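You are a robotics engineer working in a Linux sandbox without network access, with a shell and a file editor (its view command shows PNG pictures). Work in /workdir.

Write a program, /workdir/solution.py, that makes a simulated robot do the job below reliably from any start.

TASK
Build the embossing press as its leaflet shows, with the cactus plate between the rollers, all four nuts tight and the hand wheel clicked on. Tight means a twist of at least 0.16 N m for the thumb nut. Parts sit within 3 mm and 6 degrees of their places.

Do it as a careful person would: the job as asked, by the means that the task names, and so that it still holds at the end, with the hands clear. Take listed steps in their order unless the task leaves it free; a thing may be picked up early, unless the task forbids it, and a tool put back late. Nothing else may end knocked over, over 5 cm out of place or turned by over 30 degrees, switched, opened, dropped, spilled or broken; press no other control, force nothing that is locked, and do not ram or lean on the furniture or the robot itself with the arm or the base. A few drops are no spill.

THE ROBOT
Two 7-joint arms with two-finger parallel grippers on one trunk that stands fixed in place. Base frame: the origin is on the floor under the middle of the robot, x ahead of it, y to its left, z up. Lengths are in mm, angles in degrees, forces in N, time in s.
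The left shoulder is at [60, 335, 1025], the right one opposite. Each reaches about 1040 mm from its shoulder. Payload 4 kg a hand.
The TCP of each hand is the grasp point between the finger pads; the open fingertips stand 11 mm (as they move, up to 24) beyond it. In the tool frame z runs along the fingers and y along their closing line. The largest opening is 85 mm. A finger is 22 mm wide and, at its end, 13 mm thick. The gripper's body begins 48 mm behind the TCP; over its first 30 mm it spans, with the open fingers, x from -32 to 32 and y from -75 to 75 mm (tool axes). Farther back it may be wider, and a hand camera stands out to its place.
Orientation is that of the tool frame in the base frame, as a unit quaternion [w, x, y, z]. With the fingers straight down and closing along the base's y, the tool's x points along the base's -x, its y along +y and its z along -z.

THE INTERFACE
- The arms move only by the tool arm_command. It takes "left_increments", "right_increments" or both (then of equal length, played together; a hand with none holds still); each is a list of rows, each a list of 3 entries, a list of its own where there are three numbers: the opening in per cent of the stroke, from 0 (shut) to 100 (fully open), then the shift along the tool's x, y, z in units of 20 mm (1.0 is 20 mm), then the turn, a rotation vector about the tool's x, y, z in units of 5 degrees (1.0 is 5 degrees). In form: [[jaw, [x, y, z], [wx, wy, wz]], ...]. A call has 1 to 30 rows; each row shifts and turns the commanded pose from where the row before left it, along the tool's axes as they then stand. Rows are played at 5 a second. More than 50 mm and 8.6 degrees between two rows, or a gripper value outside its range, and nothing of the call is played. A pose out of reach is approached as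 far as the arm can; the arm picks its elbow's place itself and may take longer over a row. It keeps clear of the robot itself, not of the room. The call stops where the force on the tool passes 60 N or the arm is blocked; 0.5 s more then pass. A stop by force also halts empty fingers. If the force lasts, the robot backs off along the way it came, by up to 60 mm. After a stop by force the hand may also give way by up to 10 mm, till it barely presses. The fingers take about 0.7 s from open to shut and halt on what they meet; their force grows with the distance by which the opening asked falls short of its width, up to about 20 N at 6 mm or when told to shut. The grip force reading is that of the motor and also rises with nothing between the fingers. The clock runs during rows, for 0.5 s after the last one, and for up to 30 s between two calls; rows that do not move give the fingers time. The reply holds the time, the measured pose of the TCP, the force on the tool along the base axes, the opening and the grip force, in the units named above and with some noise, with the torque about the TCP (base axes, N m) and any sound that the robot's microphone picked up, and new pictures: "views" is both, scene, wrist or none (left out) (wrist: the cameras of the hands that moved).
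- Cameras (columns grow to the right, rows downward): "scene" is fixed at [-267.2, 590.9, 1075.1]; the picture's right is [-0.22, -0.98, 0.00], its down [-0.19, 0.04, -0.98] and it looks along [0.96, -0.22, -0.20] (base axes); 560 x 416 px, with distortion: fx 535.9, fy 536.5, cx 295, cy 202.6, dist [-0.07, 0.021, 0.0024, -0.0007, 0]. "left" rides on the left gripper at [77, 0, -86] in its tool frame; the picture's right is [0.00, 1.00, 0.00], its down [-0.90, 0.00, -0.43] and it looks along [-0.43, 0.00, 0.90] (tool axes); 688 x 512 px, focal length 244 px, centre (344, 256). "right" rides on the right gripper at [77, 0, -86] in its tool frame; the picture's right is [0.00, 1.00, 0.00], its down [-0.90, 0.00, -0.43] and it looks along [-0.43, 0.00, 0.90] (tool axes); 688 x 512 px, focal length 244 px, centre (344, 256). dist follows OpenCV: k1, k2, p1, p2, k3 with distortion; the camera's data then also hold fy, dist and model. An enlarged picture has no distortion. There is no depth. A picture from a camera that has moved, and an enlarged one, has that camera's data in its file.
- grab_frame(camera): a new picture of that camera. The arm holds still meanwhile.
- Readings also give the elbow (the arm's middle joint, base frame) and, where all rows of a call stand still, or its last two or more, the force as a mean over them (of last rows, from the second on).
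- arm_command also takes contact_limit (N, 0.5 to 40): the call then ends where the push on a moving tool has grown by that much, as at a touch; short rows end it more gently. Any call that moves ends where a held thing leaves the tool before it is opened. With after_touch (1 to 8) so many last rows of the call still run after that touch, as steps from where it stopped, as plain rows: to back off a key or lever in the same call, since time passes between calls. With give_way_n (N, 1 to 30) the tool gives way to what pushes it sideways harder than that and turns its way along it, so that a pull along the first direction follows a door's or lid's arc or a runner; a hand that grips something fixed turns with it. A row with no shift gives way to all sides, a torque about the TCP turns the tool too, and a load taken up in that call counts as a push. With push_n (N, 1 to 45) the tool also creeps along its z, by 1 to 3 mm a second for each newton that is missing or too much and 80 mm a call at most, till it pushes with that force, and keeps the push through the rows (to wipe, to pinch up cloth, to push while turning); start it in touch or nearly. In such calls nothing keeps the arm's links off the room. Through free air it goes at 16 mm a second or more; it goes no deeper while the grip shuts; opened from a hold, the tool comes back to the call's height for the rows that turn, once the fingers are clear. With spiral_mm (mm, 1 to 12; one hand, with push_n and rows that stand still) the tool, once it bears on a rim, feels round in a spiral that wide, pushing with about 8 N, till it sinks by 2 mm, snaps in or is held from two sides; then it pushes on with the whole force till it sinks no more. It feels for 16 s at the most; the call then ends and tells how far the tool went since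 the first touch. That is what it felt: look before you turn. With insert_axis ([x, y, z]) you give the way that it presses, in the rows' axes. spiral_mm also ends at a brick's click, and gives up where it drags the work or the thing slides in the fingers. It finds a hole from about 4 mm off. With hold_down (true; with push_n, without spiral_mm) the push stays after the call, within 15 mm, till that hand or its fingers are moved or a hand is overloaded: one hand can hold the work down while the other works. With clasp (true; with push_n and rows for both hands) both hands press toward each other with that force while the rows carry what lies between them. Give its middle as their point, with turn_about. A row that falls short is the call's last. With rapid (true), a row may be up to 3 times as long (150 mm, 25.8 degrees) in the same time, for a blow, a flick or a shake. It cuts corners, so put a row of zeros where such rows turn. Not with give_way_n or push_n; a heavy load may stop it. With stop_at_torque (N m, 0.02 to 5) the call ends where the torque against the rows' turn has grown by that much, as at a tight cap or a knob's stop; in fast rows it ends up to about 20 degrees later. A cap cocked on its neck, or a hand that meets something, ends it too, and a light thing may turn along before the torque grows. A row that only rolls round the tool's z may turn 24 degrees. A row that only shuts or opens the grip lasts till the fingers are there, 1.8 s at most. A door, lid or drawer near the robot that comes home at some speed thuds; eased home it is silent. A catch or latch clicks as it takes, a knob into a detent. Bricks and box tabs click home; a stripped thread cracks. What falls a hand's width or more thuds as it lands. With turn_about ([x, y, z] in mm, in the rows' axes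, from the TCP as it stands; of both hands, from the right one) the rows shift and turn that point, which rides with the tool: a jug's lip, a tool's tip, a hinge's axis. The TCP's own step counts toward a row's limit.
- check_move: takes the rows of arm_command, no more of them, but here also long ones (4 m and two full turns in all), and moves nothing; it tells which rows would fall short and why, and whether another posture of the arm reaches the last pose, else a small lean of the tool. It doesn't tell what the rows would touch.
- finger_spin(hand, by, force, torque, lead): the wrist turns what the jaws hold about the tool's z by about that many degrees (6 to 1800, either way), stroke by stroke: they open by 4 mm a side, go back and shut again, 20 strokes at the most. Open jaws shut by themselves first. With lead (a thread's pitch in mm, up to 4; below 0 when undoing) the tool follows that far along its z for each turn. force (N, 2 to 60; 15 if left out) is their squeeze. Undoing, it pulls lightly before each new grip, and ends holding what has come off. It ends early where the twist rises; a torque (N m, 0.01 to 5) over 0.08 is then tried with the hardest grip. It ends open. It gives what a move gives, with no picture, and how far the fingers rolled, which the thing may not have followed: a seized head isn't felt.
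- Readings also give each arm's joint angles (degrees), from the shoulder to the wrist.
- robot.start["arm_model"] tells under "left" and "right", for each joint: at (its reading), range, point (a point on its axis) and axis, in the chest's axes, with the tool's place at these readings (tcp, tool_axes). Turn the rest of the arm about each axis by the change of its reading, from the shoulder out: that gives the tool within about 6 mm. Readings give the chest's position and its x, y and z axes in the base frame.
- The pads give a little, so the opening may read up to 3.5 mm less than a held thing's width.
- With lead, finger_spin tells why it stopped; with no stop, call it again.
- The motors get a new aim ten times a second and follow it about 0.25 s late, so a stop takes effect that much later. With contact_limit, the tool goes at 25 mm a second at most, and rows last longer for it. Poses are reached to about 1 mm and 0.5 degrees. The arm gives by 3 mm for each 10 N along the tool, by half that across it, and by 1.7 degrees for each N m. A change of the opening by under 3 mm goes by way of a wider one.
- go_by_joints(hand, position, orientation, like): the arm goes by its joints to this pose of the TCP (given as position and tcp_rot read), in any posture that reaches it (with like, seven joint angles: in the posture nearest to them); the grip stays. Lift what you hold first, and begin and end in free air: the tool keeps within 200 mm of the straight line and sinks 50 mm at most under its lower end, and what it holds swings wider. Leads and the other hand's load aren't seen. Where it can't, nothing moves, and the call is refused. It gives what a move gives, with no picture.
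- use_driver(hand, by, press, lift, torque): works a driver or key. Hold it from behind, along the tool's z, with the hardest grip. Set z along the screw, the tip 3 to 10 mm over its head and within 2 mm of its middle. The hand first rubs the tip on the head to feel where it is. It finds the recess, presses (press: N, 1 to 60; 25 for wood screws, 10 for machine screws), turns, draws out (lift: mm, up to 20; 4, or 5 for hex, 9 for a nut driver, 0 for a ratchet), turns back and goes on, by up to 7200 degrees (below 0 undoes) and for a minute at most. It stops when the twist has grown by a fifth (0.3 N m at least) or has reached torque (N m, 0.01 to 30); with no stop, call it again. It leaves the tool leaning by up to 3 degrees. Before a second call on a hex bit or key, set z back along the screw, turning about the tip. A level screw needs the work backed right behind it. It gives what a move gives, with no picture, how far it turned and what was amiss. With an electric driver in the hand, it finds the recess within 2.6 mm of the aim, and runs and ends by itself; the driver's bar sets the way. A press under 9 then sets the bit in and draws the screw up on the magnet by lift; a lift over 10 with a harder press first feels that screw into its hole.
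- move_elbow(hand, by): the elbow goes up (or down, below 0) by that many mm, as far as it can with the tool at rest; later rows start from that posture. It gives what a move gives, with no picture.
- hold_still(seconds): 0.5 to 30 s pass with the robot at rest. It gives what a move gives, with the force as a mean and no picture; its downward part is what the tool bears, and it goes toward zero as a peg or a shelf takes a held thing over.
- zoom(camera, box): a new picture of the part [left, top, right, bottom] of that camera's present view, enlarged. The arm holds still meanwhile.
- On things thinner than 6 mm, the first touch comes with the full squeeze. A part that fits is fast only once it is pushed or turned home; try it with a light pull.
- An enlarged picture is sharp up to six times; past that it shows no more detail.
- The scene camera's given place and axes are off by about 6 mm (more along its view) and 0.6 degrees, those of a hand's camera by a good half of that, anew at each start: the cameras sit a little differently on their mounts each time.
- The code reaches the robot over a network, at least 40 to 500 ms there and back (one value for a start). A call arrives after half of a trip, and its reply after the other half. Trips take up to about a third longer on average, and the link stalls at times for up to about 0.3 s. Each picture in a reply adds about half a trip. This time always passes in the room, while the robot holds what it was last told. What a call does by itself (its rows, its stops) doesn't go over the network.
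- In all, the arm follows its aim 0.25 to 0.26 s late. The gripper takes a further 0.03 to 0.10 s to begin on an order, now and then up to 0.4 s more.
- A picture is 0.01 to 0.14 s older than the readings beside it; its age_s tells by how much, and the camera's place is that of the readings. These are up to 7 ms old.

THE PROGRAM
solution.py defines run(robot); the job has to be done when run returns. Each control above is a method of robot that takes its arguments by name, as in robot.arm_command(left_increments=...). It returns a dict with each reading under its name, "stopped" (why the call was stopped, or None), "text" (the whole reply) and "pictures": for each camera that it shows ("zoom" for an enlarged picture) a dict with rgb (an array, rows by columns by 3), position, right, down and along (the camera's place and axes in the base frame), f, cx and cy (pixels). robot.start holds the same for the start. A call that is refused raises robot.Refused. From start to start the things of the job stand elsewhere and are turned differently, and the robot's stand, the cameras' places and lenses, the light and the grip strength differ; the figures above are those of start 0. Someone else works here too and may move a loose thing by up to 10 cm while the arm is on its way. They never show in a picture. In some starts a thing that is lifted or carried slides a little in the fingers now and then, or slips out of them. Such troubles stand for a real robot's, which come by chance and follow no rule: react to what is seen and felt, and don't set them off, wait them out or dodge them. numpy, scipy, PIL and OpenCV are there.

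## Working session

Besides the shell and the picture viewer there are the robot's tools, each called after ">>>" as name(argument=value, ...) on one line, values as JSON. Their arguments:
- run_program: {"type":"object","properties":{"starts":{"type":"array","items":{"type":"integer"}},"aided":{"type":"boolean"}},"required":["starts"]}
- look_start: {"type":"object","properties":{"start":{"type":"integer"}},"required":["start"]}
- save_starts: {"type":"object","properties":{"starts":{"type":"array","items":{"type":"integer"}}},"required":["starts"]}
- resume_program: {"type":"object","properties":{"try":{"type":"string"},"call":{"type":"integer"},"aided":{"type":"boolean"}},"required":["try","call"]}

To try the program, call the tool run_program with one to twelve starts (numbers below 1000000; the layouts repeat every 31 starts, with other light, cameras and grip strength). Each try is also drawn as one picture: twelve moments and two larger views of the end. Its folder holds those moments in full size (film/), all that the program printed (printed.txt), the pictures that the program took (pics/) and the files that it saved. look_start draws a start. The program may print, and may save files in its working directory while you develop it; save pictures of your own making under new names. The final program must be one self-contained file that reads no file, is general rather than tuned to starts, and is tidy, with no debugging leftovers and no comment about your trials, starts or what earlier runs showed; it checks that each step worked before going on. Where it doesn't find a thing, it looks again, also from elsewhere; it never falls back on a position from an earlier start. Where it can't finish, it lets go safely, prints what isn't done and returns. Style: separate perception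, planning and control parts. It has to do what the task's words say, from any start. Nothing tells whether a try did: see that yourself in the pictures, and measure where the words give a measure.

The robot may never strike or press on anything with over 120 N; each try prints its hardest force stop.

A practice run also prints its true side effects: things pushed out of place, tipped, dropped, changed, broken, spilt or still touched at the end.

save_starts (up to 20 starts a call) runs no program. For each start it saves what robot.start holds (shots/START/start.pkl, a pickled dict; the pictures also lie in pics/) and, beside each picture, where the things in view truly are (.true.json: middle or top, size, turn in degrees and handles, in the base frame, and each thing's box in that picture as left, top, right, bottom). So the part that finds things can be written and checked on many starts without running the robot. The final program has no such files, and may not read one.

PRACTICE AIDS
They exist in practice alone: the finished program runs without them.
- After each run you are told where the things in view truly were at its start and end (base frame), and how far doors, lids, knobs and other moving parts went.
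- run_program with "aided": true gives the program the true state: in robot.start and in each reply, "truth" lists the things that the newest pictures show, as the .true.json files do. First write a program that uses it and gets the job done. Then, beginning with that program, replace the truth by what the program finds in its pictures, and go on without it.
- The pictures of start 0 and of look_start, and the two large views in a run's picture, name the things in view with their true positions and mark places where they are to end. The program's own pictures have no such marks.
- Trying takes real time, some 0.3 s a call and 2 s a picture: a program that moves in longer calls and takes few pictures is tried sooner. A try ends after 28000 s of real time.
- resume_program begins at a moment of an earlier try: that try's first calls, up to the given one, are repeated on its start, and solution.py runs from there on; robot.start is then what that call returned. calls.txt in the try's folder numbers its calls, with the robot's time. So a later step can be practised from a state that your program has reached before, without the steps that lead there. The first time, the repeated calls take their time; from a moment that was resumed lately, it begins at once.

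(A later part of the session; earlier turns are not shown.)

```bash
cd /workdir; cat src/00_geometry.py src/10_models.py
```

```text
"""Builds the embossing press of the leaflet with a two-armed robot.

The file has five parts: geometry, the models of the things, perception, planning and control.
Lengths are in mm and angles in degrees. A pose is a 4 x 4 matrix. Once the press's frame has been
found, all is given in its axes: x to the right as seen from its front, y to its back and z up from
the bench top.
"""
import functools
import itertools
from dataclasses import dataclass

import cv2
import numpy as np
from scipy.spatial import ConvexHull
from scipy.spatial.transform import Rotation

# ======================================================================================
# Geometry
# ======================================================================================

X, Y, Z = np.eye(3)
SIGNS = (1, -1)


def unit(vectors):
    return vectors / (np.linalg.norm(vectors, axis=-1, keepdims=True) + 1e-12)


def length(vector):
    return float(np.linalg.norm(vector))


def pose(origin=(0, 0, 0), axes=np.eye(3)):
    """A pose, or a stack of poses from stacked axes."""
    matrix = np.zeros(np.shape(axes)[:-2] + (4, 4))
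    matrix[..., :3, :3], matrix[..., :3, 3], matrix[..., 3, 3] = axes, origin, 1
    return matrix


def shift(x=0.0, y=0.0, z=0.0):
    return pose((x, y, z))


def rotation(vector):
    """The matrix of a rotation vector given in degrees."""
    return cv2.Rodrigues(np.radians(np.asarray(vector, float)))[0]


def rotation_vector(matrix):
    return Rotation.from_matrix(matrix[:3, :3]).as_rotvec(degrees=True)


def turn(axis, degrees):
    return pose(axes=rotation(axis * degrees))


def inverse(matrix):
    return pose(-matrix[:3, 3] @ matrix[:3, :3], matrix[:3, :3].T)


def apply(matrix, points):
    return np.asarray(points, float) @ matrix[:3, :3].T + matrix[:3, 3]


def moved(matrix, offset):
    return pose(matrix[:3, 3] + offset, matrix[:3, :3])


def dot(a, b):
    return (a * b).sum(-1)


def arctan(y, x):
    return np.degrees(np.arctan2(y, x))


def angle(a, b):
    return arctan(np.linalg.norm(np.cross(a, b), axis=-1), dot(a, b))


def swing(a, b):
    """The shortest rotation, as a vector in degrees, that takes direction a to direction b."""
    return unit(np.cross(a, b)) * angle(a, b)


def heading(vector):
    return arctan(vector[..., 1], vector[..., 0])


def pointing(direction, camera_side):
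    """The tool's axes with the fingers along a direction and the camera toward a side."""
    y = unit(np.cross(direction, camera_side))
    return np.stack([np.cross(y, direction), y, direction], -1)


def level(azimuth):
    radians = np.radians(azimuth)
    return np.stack([np.cos(radians), np.sin(radians), 0 * radians], -1)


def difference(a, b):
    """How far apart two poses are, in mm and in degrees."""
    return length(a[:3, 3] - b[:3, 3]), length(rotation_vector(a[:3, :3].T @ b[:3, :3]))


def between(a, b, share):
    """The pose at a share of the straight way from a to b."""
    step = inverse(a) @ b
    return a @ pose(share * step[:3, 3], rotation(share * rotation_vector(step)))


def interpolate(start, goal, stride, arc=6.0):
    """Evenly spaced poses after start up to goal, no farther apart than the stride and the arc."""
    distance, degrees = difference(start, goal)
    count = int(np.ceil(max(1, distance / stride, degrees / arc)))
    return [between(start, goal, (k + 1) / count) for k in range(count)]


class Shape:
    """A rigid thing made of convex pieces, with the edges that a camera sees on it."""

    def __init__(self, spacing=3.0):
        self.spacing = spacing
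        self.pieces, self.faces, self.colours, self.barrels = [], [], [], []
        self.points, self.tangents = np.zeros((0, 3)), np.zeros((0, 3))

    def piece(self, corners, colour):
        corners = np.array(corners, float)
        self.pieces.append(corners)
        self.faces.append(np.unique(ConvexHull(corners).equations.round(5), axis=0))
        self.colours.append(colour)
        return self

    def _edge(self, points, tangents):
        self.points = np.vstack([self.points, points])
        self.tangents = np.vstack([self.tangents, np.broadcast_to(tangents, points.shape)])

    def _along(self, a, b):
        count = max(1, round(length(b - a) / self.spacing) - 1)
        return a + np.linspace(0, 1, count + 2)[1:-1, None] * (b - a)

    def line(self, *corners):
        for a, b in itertools.pairwise(np.array(corners, float)):
            self._edge(self._along(a, b), unit(b - a))
        return self

    def ring(self, centre, axis, radius):
        spokes = self._spokes(axis, max(12, round(6.3 * radius / self.spacing)))
        self._edge(centre + radius * spokes, np.cross(axis, spokes))
        return self

    @staticmethod
    def _spokes(axis, count):
        angles = np.arange(count) * 2 * np.pi / count
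        return np.outer(np.cos(angles), np.roll(axis, 1)) + np.outer(np.sin(angles), np.roll(axis, 2))

    def box(self, xs, ys, zs, colour, edges=True):
        corners = np.array(list(itertools.product(xs, ys, zs)), float)
        for a, b in itertools.combinations(corners, 2):
            if edges and np.count_nonzero(a - b) == 1:
                self.line(a, b)
        return self.piece(corners, colour)

    def cylinder(self, centre, axis, radius, span, colour, rims=(True, True)):
        ends = [np.array(centre, float) + s * axis for s in span]
        for end, rim in zip(ends, rims):
            if rim:
                self.ring(end, axis, radius)
        self.barrels.append((self._along(*ends), axis, radius))
        return self.piece(np.vstack([end + radius * self._spokes(axis, 16) for end in ends]), colour)

    def corners(self):
        return np.vstack(self.pieces)

    def cloud(self):
        """Points all over the surface."""
        patches = []
        for corners in self.pieces:
            for a, b, c in corners[ConvexHull(corners).simplices]:
                count = int(max(length(a - b), length(b - c), length(c - a)) / self.spacing) + 2
                s, t = np.indices((count, count)).reshape(2, -1) / (count - 1)
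                patches.append((a + np.outer(s, b - a) + np.outer(t, c - a))[s + t < 1.001])
        points = np.vstack([self.corners, *patches])
        return points[np.unique(np.round(points / self.spacing), axis=0, return_index=True)[1]]

    def _planes(self):
        most = max(len(faces) for faces in self.faces)
        return np.array([np.resize(faces, (most, 4)) for faces in self.faces])

    def hides(self, points, eye, margin=-0.25):
        """Which points the shape, grown by the margin, hides from the eye."""
        normals, offsets = self._planes[..., :3], self._planes[..., 3:] - margin
        near, far = normals @ points.T + offsets, (normals @ eye)[..., None] + offsets
        crossing = near / (near - far + 1e-9)
        enters = np.where(far < near, crossing, 0).max(1)
        leaves = np.where(far > near, crossing, 1).min(1)
        return (np.maximum(enters, 0) < np.minimum(leaves, 1)).any(0)

    def edges(self, eye):
        """Points and tangents of the edges and outlines that are in view of the eye."""
        points, tangents = [self.points], [self.tangents]
        for spine, axis, radius in self.barrels:
            out = eye - spine[0] - axis * ((eye - spine[0]) @ axis)
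            lean = min(1.0, radius / length(out))
            for sign in SIGNS:
                spoke = lean * unit(out) + sign * np.sqrt(1 - lean ** 2) * np.cross(axis, unit(out))
                points.append(spine + radius * spoke)
                tangents.append(np.broadcast_to(axis, spine.shape))
        points, tangents = np.vstack(points), np.vstack(tangents)
        seen = ~self.hides(points, eye)
        return points[seen], tangents[seen]


# ======================================================================================
# Models of the things
# ======================================================================================

# The frame is bolted to the bench, so the bench's edges are given in the press's axes. Walls stand
# at its right end and behind it.
BENCH_HEIGHT = 740.0
BENCH_FRONT, BENCH_BACK, BENCH_RIGHT = -135.0, 360.0, 396.0
STUDS = [(x, y) for y in (40, -40) for x in (-29, 29)]


def frame_shape():
    shape = Shape(6.0).box((-100, 100), (-50.3, 50.3), (0, 10), "teal")
    for s in SIGNS:
        shape.box((100 * s, 120 * s), (-12, 12), (0, 4.5), "teal", edges=False)
        shape.box((36 * s, 80 * s), (-14, 14), (10, 43), "teal")
        for x in (44, 72):
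            shape.cylinder((x * s, 0, 0), Z, 2.5, (43, 48.6), "steel", (False, False))
        for t in SIGNS:
            shape.box((10.4 * s, 42 * s), (34 * t, 46 * t), (10, 75), "teal")
            shape.cylinder((29 * s, 40 * t, 0), Z, 3, (75, 96), "steel", (False, False))
    return shape


def block_shape():
    shape = Shape(2.5).box((-10, 10), (-6.4, 6.4), (-16, 5.5), "gold", edges=False)
    for s in SIGNS:
        shape.box((-14, 14), (6.4 * s, 9.5 * s), (-15, 5.5), "gold", edges=False)
        cheek = [(5.3, 5.5), (5.3, 13), (7.2, 16)]
        shape.piece([(x * s, y, z) for x, z in cheek + [(10, 16), (10, 5.5)] for y in (-9.5, 9.5)], "gold")
        for x, half, z in ((7.2, 9.5, 16), (5.3, 9.5, 13), (10, 6.4, 16), (10, 6.4, -14.7)):
            shape.line((x * s, -half, z), (x * s, half, z))
        shape.line((-5.3, 9.5 * s, 5.5), (5.3, 9.5 * s, 5.5))
        for t in SIGNS:
            shape.box((10 * s, 14 * s), (6.4 * t, 9.5 * t), (5.5, 16), "gold", edges=False)
            shape.line(*[(x * s, 9.5 * t, z) for x, z in cheek + [(14, 16), (14, -13)]])
            shape.line((14 * s, 9.5 * t, 16), (14 * s, 6.4 * t, 16), (14 * s, 6.4 * t, -13))
            shape.line((14 * s, 6.4 * t, 16), (10 * s, 6.4 * t, 16))
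            shape.line((14 * s, 7.2 * t, -14.5), (14 * s, 8.7 * t, -14.5))
    return shape


def roller_shape(colour, front_end):
    shape = Shape().cylinder((0, 0, 0), Y, 13, (-28.5, 28.5), colour, (False, False))
    shape.ring(-30 * Y, Y, 11.5).ring(30 * Y, Y, 11.5)
    shape.cylinder((0, 0, 0), Y, 5, (30, 53), "steel", (False, True))
    shape.cylinder((0, 0, 0), Y, 5, (max(front_end, -56), -30), "steel", (True, False))
    if front_end < -56:
        shape.cylinder((0, 0, 0), Y, 4, (front_end + 1.5, -56), "steel", (False, False))
        shape.ring(front_end * Y, Y, 2.6)
    return shape


def slab_shape(size, colour, holes=(), radius=0.0):
    shape = Shape().box(*[(-s / 2, s / 2) for s in size], colour)
    for x, s in itertools.product(holes, SIGNS):
        shape.ring(np.array([x, 0, s * size[2] / 2]), Z, radius)
    return shape


def nut_shape():
    shape = Shape(2.0).cylinder((0, 0, 0), Z, 12, (-4, 6.2), "black")
    shape.cylinder((0, 0, 0), Z, 8.5, (-7, -4), "black", (True, False))
    return shape.ring(7 * Z, Z, 3.3).ring(-7 * Z, Z, 3.3)


def wheel_shape():
    shape = Shape().cylinder((0, 0, 0), Y, 27.3, (-6.2, 6.2), "red")
    return shape.cylinder((0, 0, 0), Y, 10.5, (6.2, 14.75), "red", (False, True))


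def board_shape():
    """The neighbouring kit's board, with room for the cacti and blossoms that stand on it."""
    shape = Shape(8.0).box((-60, 60), (-90, 90), (-11, 11), "wood")
    shape.box((-55, 55), (-85, 0), (11, 28), None, edges=False)
    return shape.box((-55, 50), (-5, 85), (11, 122), None, edges=False)


def leaflet_shape():
    shape = Shape(10.0).line((-210, 46, 80), (-210, 0, 0), (210, 0, 0), (210, 46, 80))
    return shape.piece([(x, y, z) for x in (-210, 210) for y, z in ((0, 0), (153, 265), (200, 0))], "white")


@dataclass(frozen=True)
class Pinch:
    """A pair of faces that the pads can bear on: their normal, the width between them and their extent.

    The grip may be moved along the faces to each of the offsets. The bite is how far the fingertips
    reach past the point that they aim at.
    """
    axis: int
    width: float
    spans: tuple
    offsets: tuple = ((0, 0, 0),)
    least_bite: float = -8.0


@dataclass(eq=False)
class Kind:
    """A kind of thing, modelled as it sits in the press.

    girth: the least width of a patch of its colour that is worth a closer look.
    rests: the ways it can lie, the usual one first, as its upward axis and its middle's height.
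    flips: the axes about which a half turn leaves it the same; round_axis: any turn does.
    near_flip: an axis about which a half turn leaves it only nearly the same.
    """
    name: str
    shape: Shape
    colour: str
    girth: float
    rests: list
    count: int = 1
    pinches: tuple = ()
    flips: tuple = ()
    round_axis: np.ndarray = None
    near_flip: np.ndarray = None
    headings: tuple = (-180, 180)

    def radius(self):
        shown = [corners for corners, colour in zip(self.shape.pieces, self.shape.colours) if colour]
        return float(np.linalg.norm(np.vstack(shown), axis=1).max())

    def symmetries(self):
        flips = [np.eye(4)] + [turn(axis, 180) for axis in self.flips]
        if self.round_axis is None:
            return np.array(flips)
        return np.array([flip @ turn(self.round_axis, a) for flip in flips for a in range(0, 360, 15)])

    def lowest(self, place):
        """How far the thing's lowest point is above the bench."""
        return float(apply(place, self.shape.corners)[:, 2].min())

    def nearest(self, place, other):
        """The pose that puts the thing at the same place and is turned least from another pose."""
        same = min(place @ self.symmetries, key=lambda turned: difference(turned, other)[1])
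        if self.round_axis is None:
            return same
        tilt = swing(other[:3, :3] @ self.round_axis, same[:3, :3] @ self.round_axis)
        return pose(same[:3, 3], rotation(tilt) @ other[:3, :3])

    def squared(self, place):
        """The same place, with a round thing's x axis turned level."""
        if self.round_axis is None or abs(place[2, :3] @ self.round_axis) > 0.999:
            return place
        level_x = unit(np.cross(place[:3, :3] @ self.round_axis, Z)) @ place[:3, :3]
        return place @ turn(self.round_axis, arctan(level_x @ np.cross(self.round_axis, X), level_x @ X))


FRAME = frame_shape()
UNKNOWN_LEFT = Shape(15.0).box((-600, -340), (-100, 110), (0, 135), None, edges=False)
UNKNOWN_BACK_LEFT = Shape(15.0).box((-900, -400), (130, BENCH_BACK), (0, 265), None, edges=False)
UNKNOWN_BACK = Shape(15.0).box((-400, BENCH_RIGHT), (130, BENCH_BACK), (0, 265), None, edges=False)


def spread(axis, *distances):
    return tuple(tuple(d * axis) for d in sorted({sign * d for d in distances for sign in SIGNS}))


ROLLER_PINCH = Pinch(0, 26, ((0, 0), (-28, 28), (-4, 4)), spread(Y, 0, 8, 16), 4)
BLOCK = Kind("bearing block", block_shape(), "gold", 10, [(Z, 16), (Y, 9.5), (X, 14), (-Z, 16)], 4,
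             (Pinch(1, 19, ((-14, 14), (0, 0), (-15, 16))), Pinch(0, 28, ((0, 0), (-9.5, 9.5), (-15, 16)))), (Z,))
STEEL_ROLLER = Kind("steel roller", roller_shape("steel", -72), "steel", 15, [(Z, 21), (Z, 13)], 1,
                    (ROLLER_PINCH,), round_axis=Y, near_flip=Z)
BLACK_ROLLER = Kind("black roller", roller_shape("black", -53), "black", 17, [(Z, 21), (Z, 13)], 1,
                    (ROLLER_PINCH,), (Z,), Y)
FEED_TABLE = Kind("feed table", slab_shape((80, 54, 6), "slate", (-14, 14), 3.5), "slate", 17, [(Z, 3)], 2,
                  (Pinch(1, 54, ((-40, 40), (0, 0), (-3, 3)), spread(X, 0, 7, 14, 24)),
                   Pinch(0, 80, ((0, 0), (-27, 27), (-3, 3)), spread(Y, 0, 8, 16))), (X, Y, Z))
PLATE = Kind("cactus plate", slab_shape((170, 52, 6), "cream"), "cream", 24, [(Z, 19), (Z, 3)], 1,
             (Pinch(1, 52, ((-85, 85), (0, 0), (-3, 3)), spread(X, 0, 20, 40, 58, 66)),))
CAP_BAR = Kind("cap bar", slab_shape((84, 16, 10), "gold", (-29, 29), 3.6), "gold", 7, [(Z, 5), (Y, 8)], 2,
               (Pinch(1, 16, ((-42, 42), (0, 0), (-5, 5)), spread(X, 0, 10, 20, 28)),
                Pinch(2, 10, ((-42, 42), (-8, 8), (0, 0)), spread(X, 0, 20))), (X, Y, Z))
NUT = Kind("thumb nut", nut_shape(), "black", 9, [(Z, 7), (-Z, 7), (X, 12)], 4,
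           (Pinch(0, 24, ((0, 0), (-4, 4), (-4, 6)), spread(Y, 0, 4, 8)),), round_axis=Z, near_flip=X)
WHEEL = Kind("hand wheel", wheel_shape(), "red", 9, [(Z, 31), (Y, 7), (-Y, 14.75)], 1,
             (Pinch(0, 55, ((0, 0), (-6, 6), (-8, 8)), least_bite=7),), round_axis=Y, near_flip=Z)
PARTS = [PLATE, WHEEL, BLACK_ROLLER, FEED_TABLE, CAP_BAR, BLOCK, NUT, STEEL_ROLLER]
LEAFLET = Kind("leaflet", leaflet_shape(), "white", 0, [(Z, 0)], 2)
BOARD = Kind("garden board", board_shape(), "wood", 45, [(Z, 11)], headings=(-9, 10))


@dataclass(eq=False)
class Step:
    """A step of the leaflet. The part comes in straight, first meets the press at the entry and is last
    looked at from the standoff; both are distances from its seat."""
    name: str
    kind: Kind
    seat: np.ndarray
    entry: float
    standoff: float
    way_in: tuple = (0, 0, -1)

    def before_seat(self, distance):
        return moved(self.seat, -distance * np.array(self.way_in))


SIDES = (("back", 40), ("front", -40))
STEPS = [*[Step(f"lower {side} block", BLOCK, shift(0, y, 26), 65, 74) for side, y in SIDES],
         Step("steel roller", STEEL_ROLLER, shift(0, 0, 36.5), 10.5, 52),
         *[Step(f"upper {side} block", BLOCK, shift(0, y, 58), 33, 42) for side, y in SIDES],
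         *[Step(f"{side} feed table", FEED_TABLE, shift(x, 0, 46), 5.6, 15) for side, x in (("right", 58), ("left", -58))],
         Step("cactus plate", PLATE, shift(0, 0, 52.5), 2, 32),
         Step("black roller", BLACK_ROLLER, shift(0, 0, 68.5), 10.5, 20),
         *[Step(f"{side} cap bar", CAP_BAR, shift(0, y, 80), 21, 28) for side, y in SIDES],
         *[Step(f"thumb nut {k + 1}", NUT, shift(x, y, 92), 11, 19) for k, (x, y) in enumerate(STUDS)],
         Step("hand wheel", WHEEL, shift(0, -70.75, 36.5), 16, 24, (0, 1, 0))]


# The hand, in the tool's axes.

CAMERA = pose((77, 0, -86), np.array([[0, 1, 0], [-0.9022, 0, -0.4313], [-0.4313, 0, 0.9022]]).T)
FULL_GAP = 85.4


def fingertip(gap):
    """How far beyond the grasp point the fingertips stand at this opening."""
    return np.sqrt(57.15 ** 2 - (gap / 2 - 4.9) ** 2) - 32.0


@functools.cache
def hand_boxes(gap):
    """The fingers, the gripper and the arm's last links as boxes: pairs of a pose and half sizes."""
    def box(xs, ys, zs):
        spans = np.array([xs, ys, zs], float)
        return pose(spans.mean(1)), abs(spans[:, 1] - spans[:, 0]) / 2

    def link(start, end, half_x, half_thickness):
        start, end = np.array([0, *start], float), np.array([0, *end], float)
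        along = unit(end - start)
        return (pose((start + end) / 2, np.array([X, np.cross(along, X), along]).T),
                np.array([half_x, half_thickness, length(end - start) / 2]))

    tip, half = fingertip(gap), gap / 2
    boxes = []
    for s in SIGNS:
        boxes += [box((-11, 11), (half * s, (half + 8) * s), (tip - 38, tip)),
                  box((-11, 11), ((half + 6) * s, (half + 13.5) * s), (tip - 45, tip - 4)),
                  box((-14, 14), ((half + 4) * s, (half + 32) * s), (tip - 60, tip - 40)),
                  link(((half + 8) * s, tip - 43), (12.7 * s, -83), 19.5, 6),
                  box((-14, 14), (min(half + 20, 58) * s, 76 * s), (-97, -34))]
    return boxes + [box((-32, 32), (-40, 40), (-90, -47)),
                    box((-56, 45), (-46, 46), (-150, -76)),
                    box((45, 98), (-30, 30), (-150, -78)),
                    box((-48, 92), (-48, 48), (-250, -150))]


@functools.cache
def hand_shape(gap):
    """What the hand's own camera sees of the gripper."""
    shape = Shape().box((-21, 21), (-30, 30), (-88, -45), "hand", edges=False)
    for place, half in hand_boxes(gap)[:10]:
        shape.piece(apply(place, list(itertools.product(*zip(-half, half)))), "hand")
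    return shape
```

```bash
cd /workdir; cat src/20_view.py src/40_planning.py
```

```text
# ======================================================================================
# Perception: pictures and model fitting
# ======================================================================================

class View:
    """A picture and its camera's pose. A hand's camera has a mount, its pose in the tool's axes."""

    def __init__(self, picture, camera, mount=None, gap=FULL_GAP):
        self.pose, self.mount, self.gap = camera, mount, gap
        self.focal = float(picture["f"])
        self.centre = np.array([picture["cx"], picture["cy"]]) - 0.5
        self.rgb = np.asarray(picture["rgb"])
        self.size = np.array(self.rgb.shape[1::-1])
        if "dist" in picture:
            lens = np.array([[self.focal, 0, self.centre[0]], [0, self.focal, self.centre[1]], [0, 0, 1]])
            self.rgb = cv2.undistort(self.rgb, lens, np.array(picture["dist"], float))
        self.colours = None

    @property
    def eye(self):
        return self.pose[:3, 3]

    def log(self):
        return cv2.GaussianBlur(np.log(self.rgb.astype(np.float32) + 10), (0, 0), 0.9)

    def project(self, points):
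        local = apply(inverse(self.pose), points)
        return local[..., :2] / np.maximum(local[..., 2:], 1.0) * self.focal + self.centre

    def pixel_size(self, point):
        return (point - self.eye) @ self.pose[:3, 2] / self.focal

    @property
    def bench_pixel(self):
        """The size of a pixel on the bench, in the middle of the picture."""
        return self.pixel_size(self.cast(self.size / 2, 0))

    def slide(self, point, height):
        """The point at a height over the bench that the camera sees in the same place as this one."""
        return self.cast(self.project(point), height)

    def cast(self, pixels, height):
        """Where the rays through the pixels meet a level plane."""
        flat = (np.asarray(pixels, float) - self.centre) / self.focal
        rays = np.concatenate([flat, np.ones_like(flat[..., :1])], -1) @ self.pose[:3, :3].T
        return self.eye + rays * (height - self.eye[2]) / np.minimum(rays[..., 2:], -1e-3)

    def sample(self, image, points, outside=0.0):
        pixels = self.project(points).astype(np.float32)
        rows = pixels.reshape(len(pixels), -1, 2)
        values = cv2.remap(image, rows, None, cv2.INTER_LINEAR, borderValue=(outside,) * 3)
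        return values.reshape(pixels.shape[:-1] + image.shape[2:])

    def outline(self, shape, place, colour=None):
        """The shape's pieces, of one colour or all, as polygons in the picture."""
        polygons = []
        for corners, own in zip(shape.pieces, shape.colours):
            if colour in (None, own):
                pixels = np.clip(self.project(apply(place, corners)), -9000, 9000)
                polygons.append(cv2.convexHull(pixels.astype(np.float32))[:, 0])
        return polygons

    def clear(self):
        """1 where the picture shows the room and 0 where it shows the hand itself."""
        if self.mount is None:
            return np.ones(self.size[::-1], np.float32)
        hand = covered(self, [(hand_shape(round(self.gap)), self.pose @ inverse(self.mount))])
        reach = 2 * round(self.focal * 0.012) + 1
        return 1 - cv2.dilate(hand, np.ones((reach, reach), np.uint8))


def paint(polygons, size, origin=0.0):
    image = np.zeros(size[::-1], np.uint8)
    for polygon in polygons:
        cv2.fillConvexPoly(image, np.round((polygon - origin) * 8).astype(np.int32), 1, cv2.LINE_8, 3)
    return image.astype(np.float32)


def covered(view, solids):
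    """1 where the view shows one of the solids, given as pairs of a shape and a pose."""
    return paint([polygon for shape, place in solids for polygon in view.outline(shape, place)], view.size)


SEARCH = np.linspace(-1, 1, 41)


def edge_candidates(view, shape, place, reach, blockers):
    """Looks for the picture's edges across each of the shape's, within reach.

    Gives the shape's edge points, the directions across them and, for each step of the search, the
    offset in mm of the edge found there and its clarity, which is 0 where there is none.
    """
    points, tangents = shape.edges(apply(inverse(place), view.eye))
    points, tangents = apply(place, points), tangents @ place[:3, :3].T
    across = np.cross(tangents, unit(points - view.eye))
    keep = np.linalg.norm(across, axis=1) > 0.25
    if keep.any():
        keep &= view.sample(view.clear, points) > 0.99
    for other, other_place in blockers:
        local = inverse(other_place)
        keep &= ~other.hides(apply(local, points), apply(local, view.eye), margin=0.3)
    points, tangents, across = points[keep], tangents[keep], unit(across[keep])
    if not len(points):
        return points, across, *np.zeros((2, 0, len(SEARCH)))

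    pixel = max(view.pixel_size(place[:3, 3]), 0.12)
    step = max(reach, 4 * pixel) * (SEARCH[1] - SEARCH[0])
    span = max(1, round(1.2 * pixel / step))
    steps = np.arange(-21 - span, 22 + span) * step
    sideways = np.array([-1, 0, 1]) * min(2 * pixel, shape.spacing / 3)
    grid = (points[:, None, None] + steps[None, :, None, None] * across[:, None, None]
            + sideways[None, None, :, None] * tangents[:, None, None])
    profile = view.sample(view.log, grid, np.nan).mean(2)
    contrast = np.nan_to_num(np.linalg.norm(profile[:, 2 * span:] - profile[:, :-2 * span], axis=2))
    before, top, after = contrast[:, :-2], contrast[:, 1:-1], contrast[:, 2:]
    offsets = steps[span + 1:-span - 1] + step * np.clip((before - after) / (2 * (before - 2 * top + after) - 1e-9), -1, 1)
    strength = np.maximum(top - 0.04, 0) * ((top > before) & (top >= after))
    return points, across, offsets, strength / (strength + 0.2)


@dataclass
class Fit:
    place: np.ndarray
    support: float
    count: int
    mount: np.ndarray


READING_SLACK = np.array([0.6, 0.6, 0.6, 0.08, 0.08, 0.08])
MOUNT_SLACK = np.array([3.0, 3.0, 4.0, 0.7, 0.7, 0.7])
FREE = (30, 30, 30, 30, 30, 30)
LEVEL = (30, 30, 0.2, 0.2, 0.2, 30)


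def nudge(state):
    return pose(state[:3], rotation(state[3:]))


def likelihoods(offsets, clarity, expected, width):
    return clarity * np.exp(-0.5 * ((offsets - expected[:, None]) / width[:, None]) ** 2)


def vote(rows, offsets, clarity, slack, reach, noise):
    """The shift of the shape, within reach and slack, that brings most of its edges onto the picture's."""
    width = np.maximum(reach / 8, noise)
    stations = np.linspace(-reach, reach, 17)
    table = np.array([likelihoods(offsets, clarity, np.full(len(rows), s), width).max(1) for s in stations])
    trials = np.array(list(itertools.product(*[stations[2:-2] if s > reach / 2 else [0.0] for s in slack[:3]])))
    expected = np.round(trials @ rows[:, :3].T * 8 / reach).astype(int) + 8
    votes = table[np.clip(expected, 0, 16), np.arange(len(rows))].sum(1)
    return trials[(votes * (1 - 0.05 * np.linalg.norm(trials, axis=1) / reach)).argmax()]


def fit(shape, guess, views, reaches, slack=FREE, axes=np.eye(3), blockers=(), calibrate=False):
    """Moves the shape from the guess till its edges lie on those of the pictures.

    The slack tells how far, in mm and degrees along the given axes, the guess may be off. With
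    several views each camera's pose may give within the noise of its reading; with calibrate, the
    seat of the camera on its mount is found too. The support is the share of edges that were found.
    """
    def jacobian(points, across, origin, frame):
        return np.hstack([across @ frame, np.radians(np.cross(points - origin, across) @ frame)])

    def placed():
        return pose(guess[:3, 3] + axes @ state[0, :3], rotation(axes @ state[0, 3:]) @ guess[:3, :3])

    slacks = np.array([slack, MOUNT_SLACK if calibrate else [1e-3] * 6]
                      + [READING_SLACK if len(views) > 1 else [1e-3] * 6] * len(views), float)
    stiffness, state = slacks.ravel() ** -2, np.zeros(slacks.shape)
    support, count = 0.0, 0
    for stage, reach in enumerate(reaches):
        place, terms = placed(), []
        for k, view in enumerate(views):
            recorded = view.pose
            view.pose = recorded @ nudge(state[1] + state[2 + k])
            points, across, offsets, clarity = edge_candidates(view, shape, place, reach, blockers)
            rows = np.zeros((len(points), *state.shape))
            rows[:, 0] = jacobian(points, across, place[:3, 3], axes)
            rows[:, 1] = rows[:, 2 + k] = -jacobian(points, across, view.eye, view.pose[:3, :3])
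            noise = np.full(len(points), max(0.35, 0.8 * view.pixel_size(place[:3, 3])))
            terms.append((rows.reshape(len(points), state.size), offsets, clarity, noise))
            view.pose = recorded
        rows, offsets, clarity, noise = (np.concatenate(column) for column in zip(*terms))
        step, count = np.zeros(state.size), len(rows)
        if stage == 0 and reach > 2 and count:
            step[:3] = vote(rows, offsets, clarity, slack, reach, noise)
        for share in (0.35, 0.3, 0.25, 0.2, 0.15, 0.12):
            width = np.maximum(share * reach, noise)
            shares = likelihoods(offsets, clarity ** 2, rows @ step, width)
            total = shares.sum(1) + 1e-9
            weights = total / (total + 0.05) / width ** 2
            step = np.linalg.solve(rows.T @ (rows * weights[:, None]) + np.diag(stiffness),
                                   rows.T @ (weights * (shares * offsets).sum(1) / total) - stiffness * state.ravel())
        state += step.reshape(state.shape)
        found = likelihoods(offsets, np.minimum(3 * clarity, 1), rows @ step, 1.3 * noise)
        support = found.max(1, initial=0).sum() / (count + 3)
    return Fit(placed(), float(support), count, nudge(state[1]))


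def teal_pixels(view):
    red, green, blue = np.moveaxis(view.log, 2, 0)
    return ((green - red > 0.22) & (blue - red > 0.15) & (green - blue > -0.15)).astype(np.float32)


def find_frame(views, base):
    """The rough pose of the press's frame, with its front toward the robot's base, or None."""
    cell = 5.0
    xs, ys = np.meshgrid(np.arange(100, 1150, cell), np.arange(-900, 900, cell), indexing="ij")
    layers = []
    for height in (8, 35):
        points = apply(base, np.stack([xs, ys, np.full_like(xs, BENCH_HEIGHT + height)], -1))
        teal = sum(view.sample(teal_pixels(view) * view.clear, points) for view in views)
        seen = sum(view.sample(view.clear, points) for view in views)
        layers.append(((teal - 2 * (seen - teal)) / np.maximum(seen, 1.5)).astype(np.float32))
    u, v = (np.indices((51, 51)) - 25) * cell
    best = (0.25, None)
    for yaw in range(0, 180, 3):
        x, y = abs(rotation(-yaw * Z)[:2, :2] @ [u.ravel(), v.ravel()]).reshape(2, 51, 51)
        sections = [(x < 100) & (y < 50), (x > 36) & (x < 80) & (y < 14) | (x > 10) & (x < 42) & (abs(y - 40) < 6)]
        score = sum(share * cv2.filter2D(layer, -1, section / section.sum())
                    for share, layer, section in zip((0.7, 0.3), layers, sections))
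        peak = np.unravel_index(score.argmax(), score.shape)
        if score[peak] > best[0]:
            best = (score[peak], shift(xs[peak], ys[peak], BENCH_HEIGHT) @ turn(Z, yaw))
    place = best[1]
    if place is None:
        return None
    if place[:2, 1] @ place[:2, 3] < 0:
        place = place @ turn(Z, 180)
    fits = [fit(FRAME, base @ place @ turn(Z, yaw), [view], (10, 5, 3, 2), LEVEL) for yaw in (-3, 0, 3) for view in views]
    return max(fits, key=lambda found: found.support * min(found.count, 300)).place


PRESS_SLACK = (2.5, 2.5, 0.6, 0.1, 0.1, 0.4)
JUST_TAKEN = (2.5, 0.6, 0.7, 0.7, 0.5, 0.7)
CARRIED = (0.5, 0.3, 0.5, 0.3, 0.3, 0.3)
SLID = (2.0, 0.4, 12.0, 0.7, 8.0, 0.7)


def find_in_hand(shape, tool, hold, view, slack, blockers):
    """Fits a held thing near its hold, its pose in the tool's axes, or else where it may have slid or swung to."""
    guess, closing = tool @ hold, tool[:3, 1]
    best = fit(shape, guess, [view], (2.5, 1.5, 1), slack, tool[:3, :3], blockers)
    if best.support > 0.8:
        return best
    axes = pointing(unit(closing * closing[2] - Z), tool[:3, 0])
    pads = tool @ shift(z=fingertip(view.gap) - 8)
    slid = [fit(shape, pads @ turn(Y, a) @ inverse(pads) @ guess, [view], (12, 6, 3, 1.5, 1), SLID, axes, blockers)
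            for a in (0, -7, 7, -15, 15, -25, 25)]
    slid = max(slid, key=lambda found: found.support * min(found.count, best.count))
    note("   slid", show(inverse(guess) @ slid.place), slid.support, slid.count, "firm", best.support, best.count)
    return slid if slid.support * min(slid.count, best.count) > (best.support + 0.12) * best.count else best


# ======================================================================================
# Planning: reach, clearance and paths
# ======================================================================================

UPPER_ARM, FOREARM, HAND = 421.0, 314.4, 309.5
JOINT_RADIUS = 62.0
LIFT = 30.0
WALLS = np.array([[-1, 0, 0, BENCH_RIGHT - 4], [0, -1, 0, BENCH_BACK - 4]])


def links(shoulder, joints):
    """The poses of the elbow, the wrist and the tool at these joint angles."""
    azimuth, lean, swivel, flex, twist, bend, roll = joints
    elbow = shoulder @ turn(Z, azimuth) @ turn(Y, lean) @ turn(Z, swivel) @ shift(z=UPPER_ARM)
    wrist = elbow @ turn(Y, flex) @ shift(z=FOREARM) @ turn(Z, twist)
    return elbow, wrist, wrist @ turn(Y, bend) @ shift(z=HAND) @ turn(Z, 180 + roll)


class Posture:
    """How an arm stands, elbow up, with its tool at a pose or at each of a stack of poses.

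    spare tells how far it is from its nearest limit; below 0 the pose is out of reach.
    """

    def __init__(self, shoulder, tool):
        tool = inverse(shoulder) @ tool
        fingers = tool[..., :3, 2]
        wrist = tool[..., :3, 3] - HAND * fingers
        stretch, azimuth = np.linalg.norm(wrist, axis=-1), heading(wrist)
        along = (UPPER_ARM ** 2 - FOREARM ** 2 + stretch ** 2) / (2 * stretch)
        lean = angle(wrist, Z) - np.degrees(np.arccos(np.minimum(along / UPPER_ARM, 1)))
        elbow = UPPER_ARM * (np.sin(np.radians(lean))[..., None] * level(azimuth) + np.cos(np.radians(lean))[..., None] * Z)
        forearm, sideways = unit(wrist - elbow), level(azimuth + 90)
        twist = arctan(dot(fingers, sideways), dot(fingers, np.cross(sideways, forearm)))
        bend = angle(forearm, fingers)
        self.roll = -arctan(dot(forearm, tool[..., :3, 1]), dot(forearm, tool[..., :3, 0]))
        self.joints = np.stack([azimuth, lean, 0 * lean, angle(elbow, forearm), twist, bend, self.roll], -1)
        self.spare = np.min([(722 - stretch) / 2, (stretch - 290) / 2, 111 - bend, bend - 20, 125 - abs(twist),
                             163 - abs(self.roll), 120 - abs(azimuth)], 0)


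class Obstacles:
    """What a hand has to keep clear of: the walls, and things given by points on their surfaces."""

    def __init__(self, clouds):
        self.points = np.vstack([np.zeros((0, 3)), *clouds])

    def near(self, point, radius):
        return Obstacles([self.points[np.linalg.norm(self.points - point, axis=1) < radius]])

    def clearance(self, tool, boxes, limit):
        """The least distance, up to a limit, from boxes given in the tool's axes to a thing or a wall."""
        places, halves = (np.array(column) for column in zip(*boxes))
        centres, axes = places[:, :3, 3], places[:, :3, :3]
        normals = WALLS[:, :3] @ tool[:3, :3]
        gaps = WALLS @ tool[:, 3] + centres @ normals.T - (abs(normals @ axes) * halves[:, None]).sum(2)
        extents = (abs(axes) * halves[:, None]).sum(2) + limit
        local = apply(inverse(tool), self.points)
        local = local[((local > (centres - extents).min(0)) & (local < (centres + extents).max(0))).all(1)]
        beyond = abs((local - centres[:, None]) @ axes) - halves[:, None]
        distances = np.linalg.norm(np.maximum(beyond, 0), axis=2) + np.minimum(beyond.max(2), 0)
        return float(min(gaps.min(), distances.min(initial=limit)))


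def height_over_bench(tool, boxes):
    """How far the lowest of the boxes is above the bench, for a tool pose or a stack of them."""
    up = tool[..., 2, :3]
    return tool[..., 2, 3] + np.min([up @ place[:3, 3] - abs(up @ place[:3, :3]) @ half for place, half in boxes], 0)


def wall_room(shoulder, joints):
    """The least distance from the elbow and the wrist to a wall."""
    return min((WALLS @ link[:, 3]).min() for link in links(shoulder, joints)[:2]) - JOINT_RADIUS


def held_box(kind, hold):
    """A box round a thing in the hand; hold is the thing's pose in the tool's axes."""
    low, high = kind.shape.corners.min(0), kind.shape.corners.max(0)
    return hold @ pose((low + high) / 2), (high - low) / 2


def lift_for(thing, obstacles):
    """The straight move that lifts a thing clear: upward, and aslant where something overhangs it."""
    def room(way):
        box = [held_box(thing.kind, np.eye(4))]
        return min(above.clearance(moved(thing.place, share * way), box, 4.0) for share in np.linspace(0.25, 1, 7))

    above = obstacles.near(thing.position, thing.kind.radius + 60)
    above.points = above.points[above.points[:, 2] > thing.position[2] + 3]
    ways = [LIFT * Z] + [LIFT * Z + aside * level(a) for aside in (7, 14, 24) for a in range(0, 360, 45)]
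    return max(ways, key=lambda way: room(way) - 0.06 * length(way[:2]))


def routes(arm, start, joints, goal, boxes, obstacles, margin=12.0):
    """Yields clear ways from a pose to a goal, the lowest first, as lists of stops for moves by the joints.

    Near an end that has less room than the margin, so much room is enough.
    """
    def lifted(tool, height):
        """The pose raised to a height, and drawn in as far as the arm's reach needs."""
        tool = moved(tool, max(0.0, height - tool[2, 3]) * Z)
        inward = unit((arm.shoulder - tool)[:3, 3] * [1, 1, 0])
        return moved(tool, 2.2 * max(0.0, 1 - Posture(arm.shoulder, tool).spare) * inward)

    def over_hub(tool, height):
        return pose((0, -70, height), tool[:3, :3])

    def candidates():
        yield []
        for height in min(start[2, 3], goal[2, 3]) + np.array([25, 50, 85, 130, 190, 260]):
            first, last = lifted(start, height), lifted(goal, height)
            yield from ([first], [last], [first, last])
            for middle in ([over_hub(start, height)], [over_hub(goal, height)],
                           [over_hub(start, height), over_hub(goal, height)]):
                yield from (middle, [first, *middle, last])

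    def room(tool, angles):
        return min(obstacles.clearance(tool, boxes, margin + 3), height_over_bench(tool, boxes),
                   wall_room(arm.shoulder, angles))

    def passable(a, b):
        (here, first), (there, last) = a, b
        errors = [tool[:3, 3] - links(arm.shoulder, angles)[2][:3, 3] for tool, angles in (a, b)]
        count = int(max(abs(last - first).max() / 6, difference(here, there)[0] / 14)) + 2
        for share in sorted(np.arange(1, count + 1) / count, key=lambda s: s * count % 4):
            angles = first + share * (last - first)
            tool = moved(links(arm.shoulder, angles)[2], errors[0] + share * (errors[1] - errors[0]))
            needed = min([margin] + [need for (end, _), need in zip(ends, needs) if length((tool - end)[:3, 3]) < tight])
            if tool[2, 3] < min(here[2, 3], there[2, 3]) - 45 or room(tool, angles) < needed:
                return False
        return True

    ends = (start, joints), (goal, Posture(arm.shoulder, goal).joints)
    needs = [room(*end) - 1.5 for end in ends]
    for tight, stops in itertools.product((80, np.inf), candidates()):
        stops = [stop for stop in stops if min(difference(stop, end)[0] for end in (start, goal)) > 5]
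        postures = [Posture(arm.shoulder, stop) for stop in stops]
        nodes = [ends[0], *[(stop, posture.joints) for stop, posture in zip(stops, postures)], ends[1]]
        if all(posture.spare > -2 for posture in postures) and all(passable(*leg) for leg in itertools.pairwise(nodes)):
            yield [*stops, goal]


@functools.cache
def glances():
    """Directions from a camera to its target, each with tool axes that show the target above the fingers."""
    sights = [-Z] + [rotation(slant * level(a)) @ -Z for slant in (12, 24, 36, 48) for a in range(0, 360, 30)]
    turns = [CAMERA[:3, :3] @ rotation(bearing * Y) @ rotation(elevation * X)
             for elevation, bearing in ((28, 0), (20, 0), (12, 0), (15, 30), (15, -30))]
    found = [(sight, pointing(sight, level(azimuth + 7)) @ rotation(90 * Z) @ camera.T)
             for sight in sights for azimuth in range(0, 360, 20) for camera in turns]
    return tuple(np.array(column) for column in zip(*found))


def viewpoints(arm, points, distance, obstacles, hidden, earlier=(), wish=None):
    """Yields tool poses from which the hand's camera sees the points, the most fitting first.

    hidden tells what share of the points things hide from an eye. The camera keeps away from the
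    lines of sight of the earlier eyes. wish adds a cost for tool poses and their postures.
    """
    target = points.mean(0)
    sights, axes = glances()
    tools = pose(target - distance * sights - axes @ CAMERA[:3, 3], axes)
    cameras, posture = tools @ CAMERA, Posture(arm.shoulder, tools)
    right, down, depth = np.moveaxis((points - cameras[:, None, :3, 3]) @ cameras[:, :3, :3], 2, 0)
    lost = ((down > 0.09 * depth) | (down < -depth) | (abs(right) > 1.35 * depth)).mean(1)
    cost = (200 * lost + 0.6 * angle(sights, -Z) + 0.3 * angle(axes[:, :, 2], -Z) + 2 * np.maximum(0, 12 - posture.spare)
            + abs(posture.joints - arm.joints).max(1) / 5 + (wish(tools, posture) if wish else 0))
    for eye in earlier:
        cost += 3 * np.maximum(0, 32 - angle(sights, unit(target - eye)))
    distinct, which = np.unique(sights, axis=0, return_inverse=True)
    cost += 150 * np.array([hidden(points, target - distance * sight) for sight in distinct])[which.ravel()]
    boxes = hand_boxes(FULL_GAP)
    usable = np.nonzero((posture.spare > 2) & (height_over_bench(tools, boxes) > 35))[0]
    for k in usable[cost[usable].argsort()][:600]:
        if wall_room(arm.shoulder, posture.joints[k]) > 20 and obstacles.clearance(tools[k], boxes, 20) >= 20:
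            yield tools[k]


def parking_poses(arm):
    """Poses that keep an idle arm out of the other's way, the most fitting first."""
    rated = []
    for azimuth in range(-70, 41, 10):
        direction = level(azimuth * arm.outward)
        tool = arm.shoulder @ pose(310 * direction + 60 * Z, pointing(-Z, direction))
        rated.append((-Obstacles([]).clearance(tool, hand_boxes(FULL_GAP), 110) - 0.2 * azimuth, azimuth, tool))
    return [tool for _, _, tool in sorted(rated)]
```

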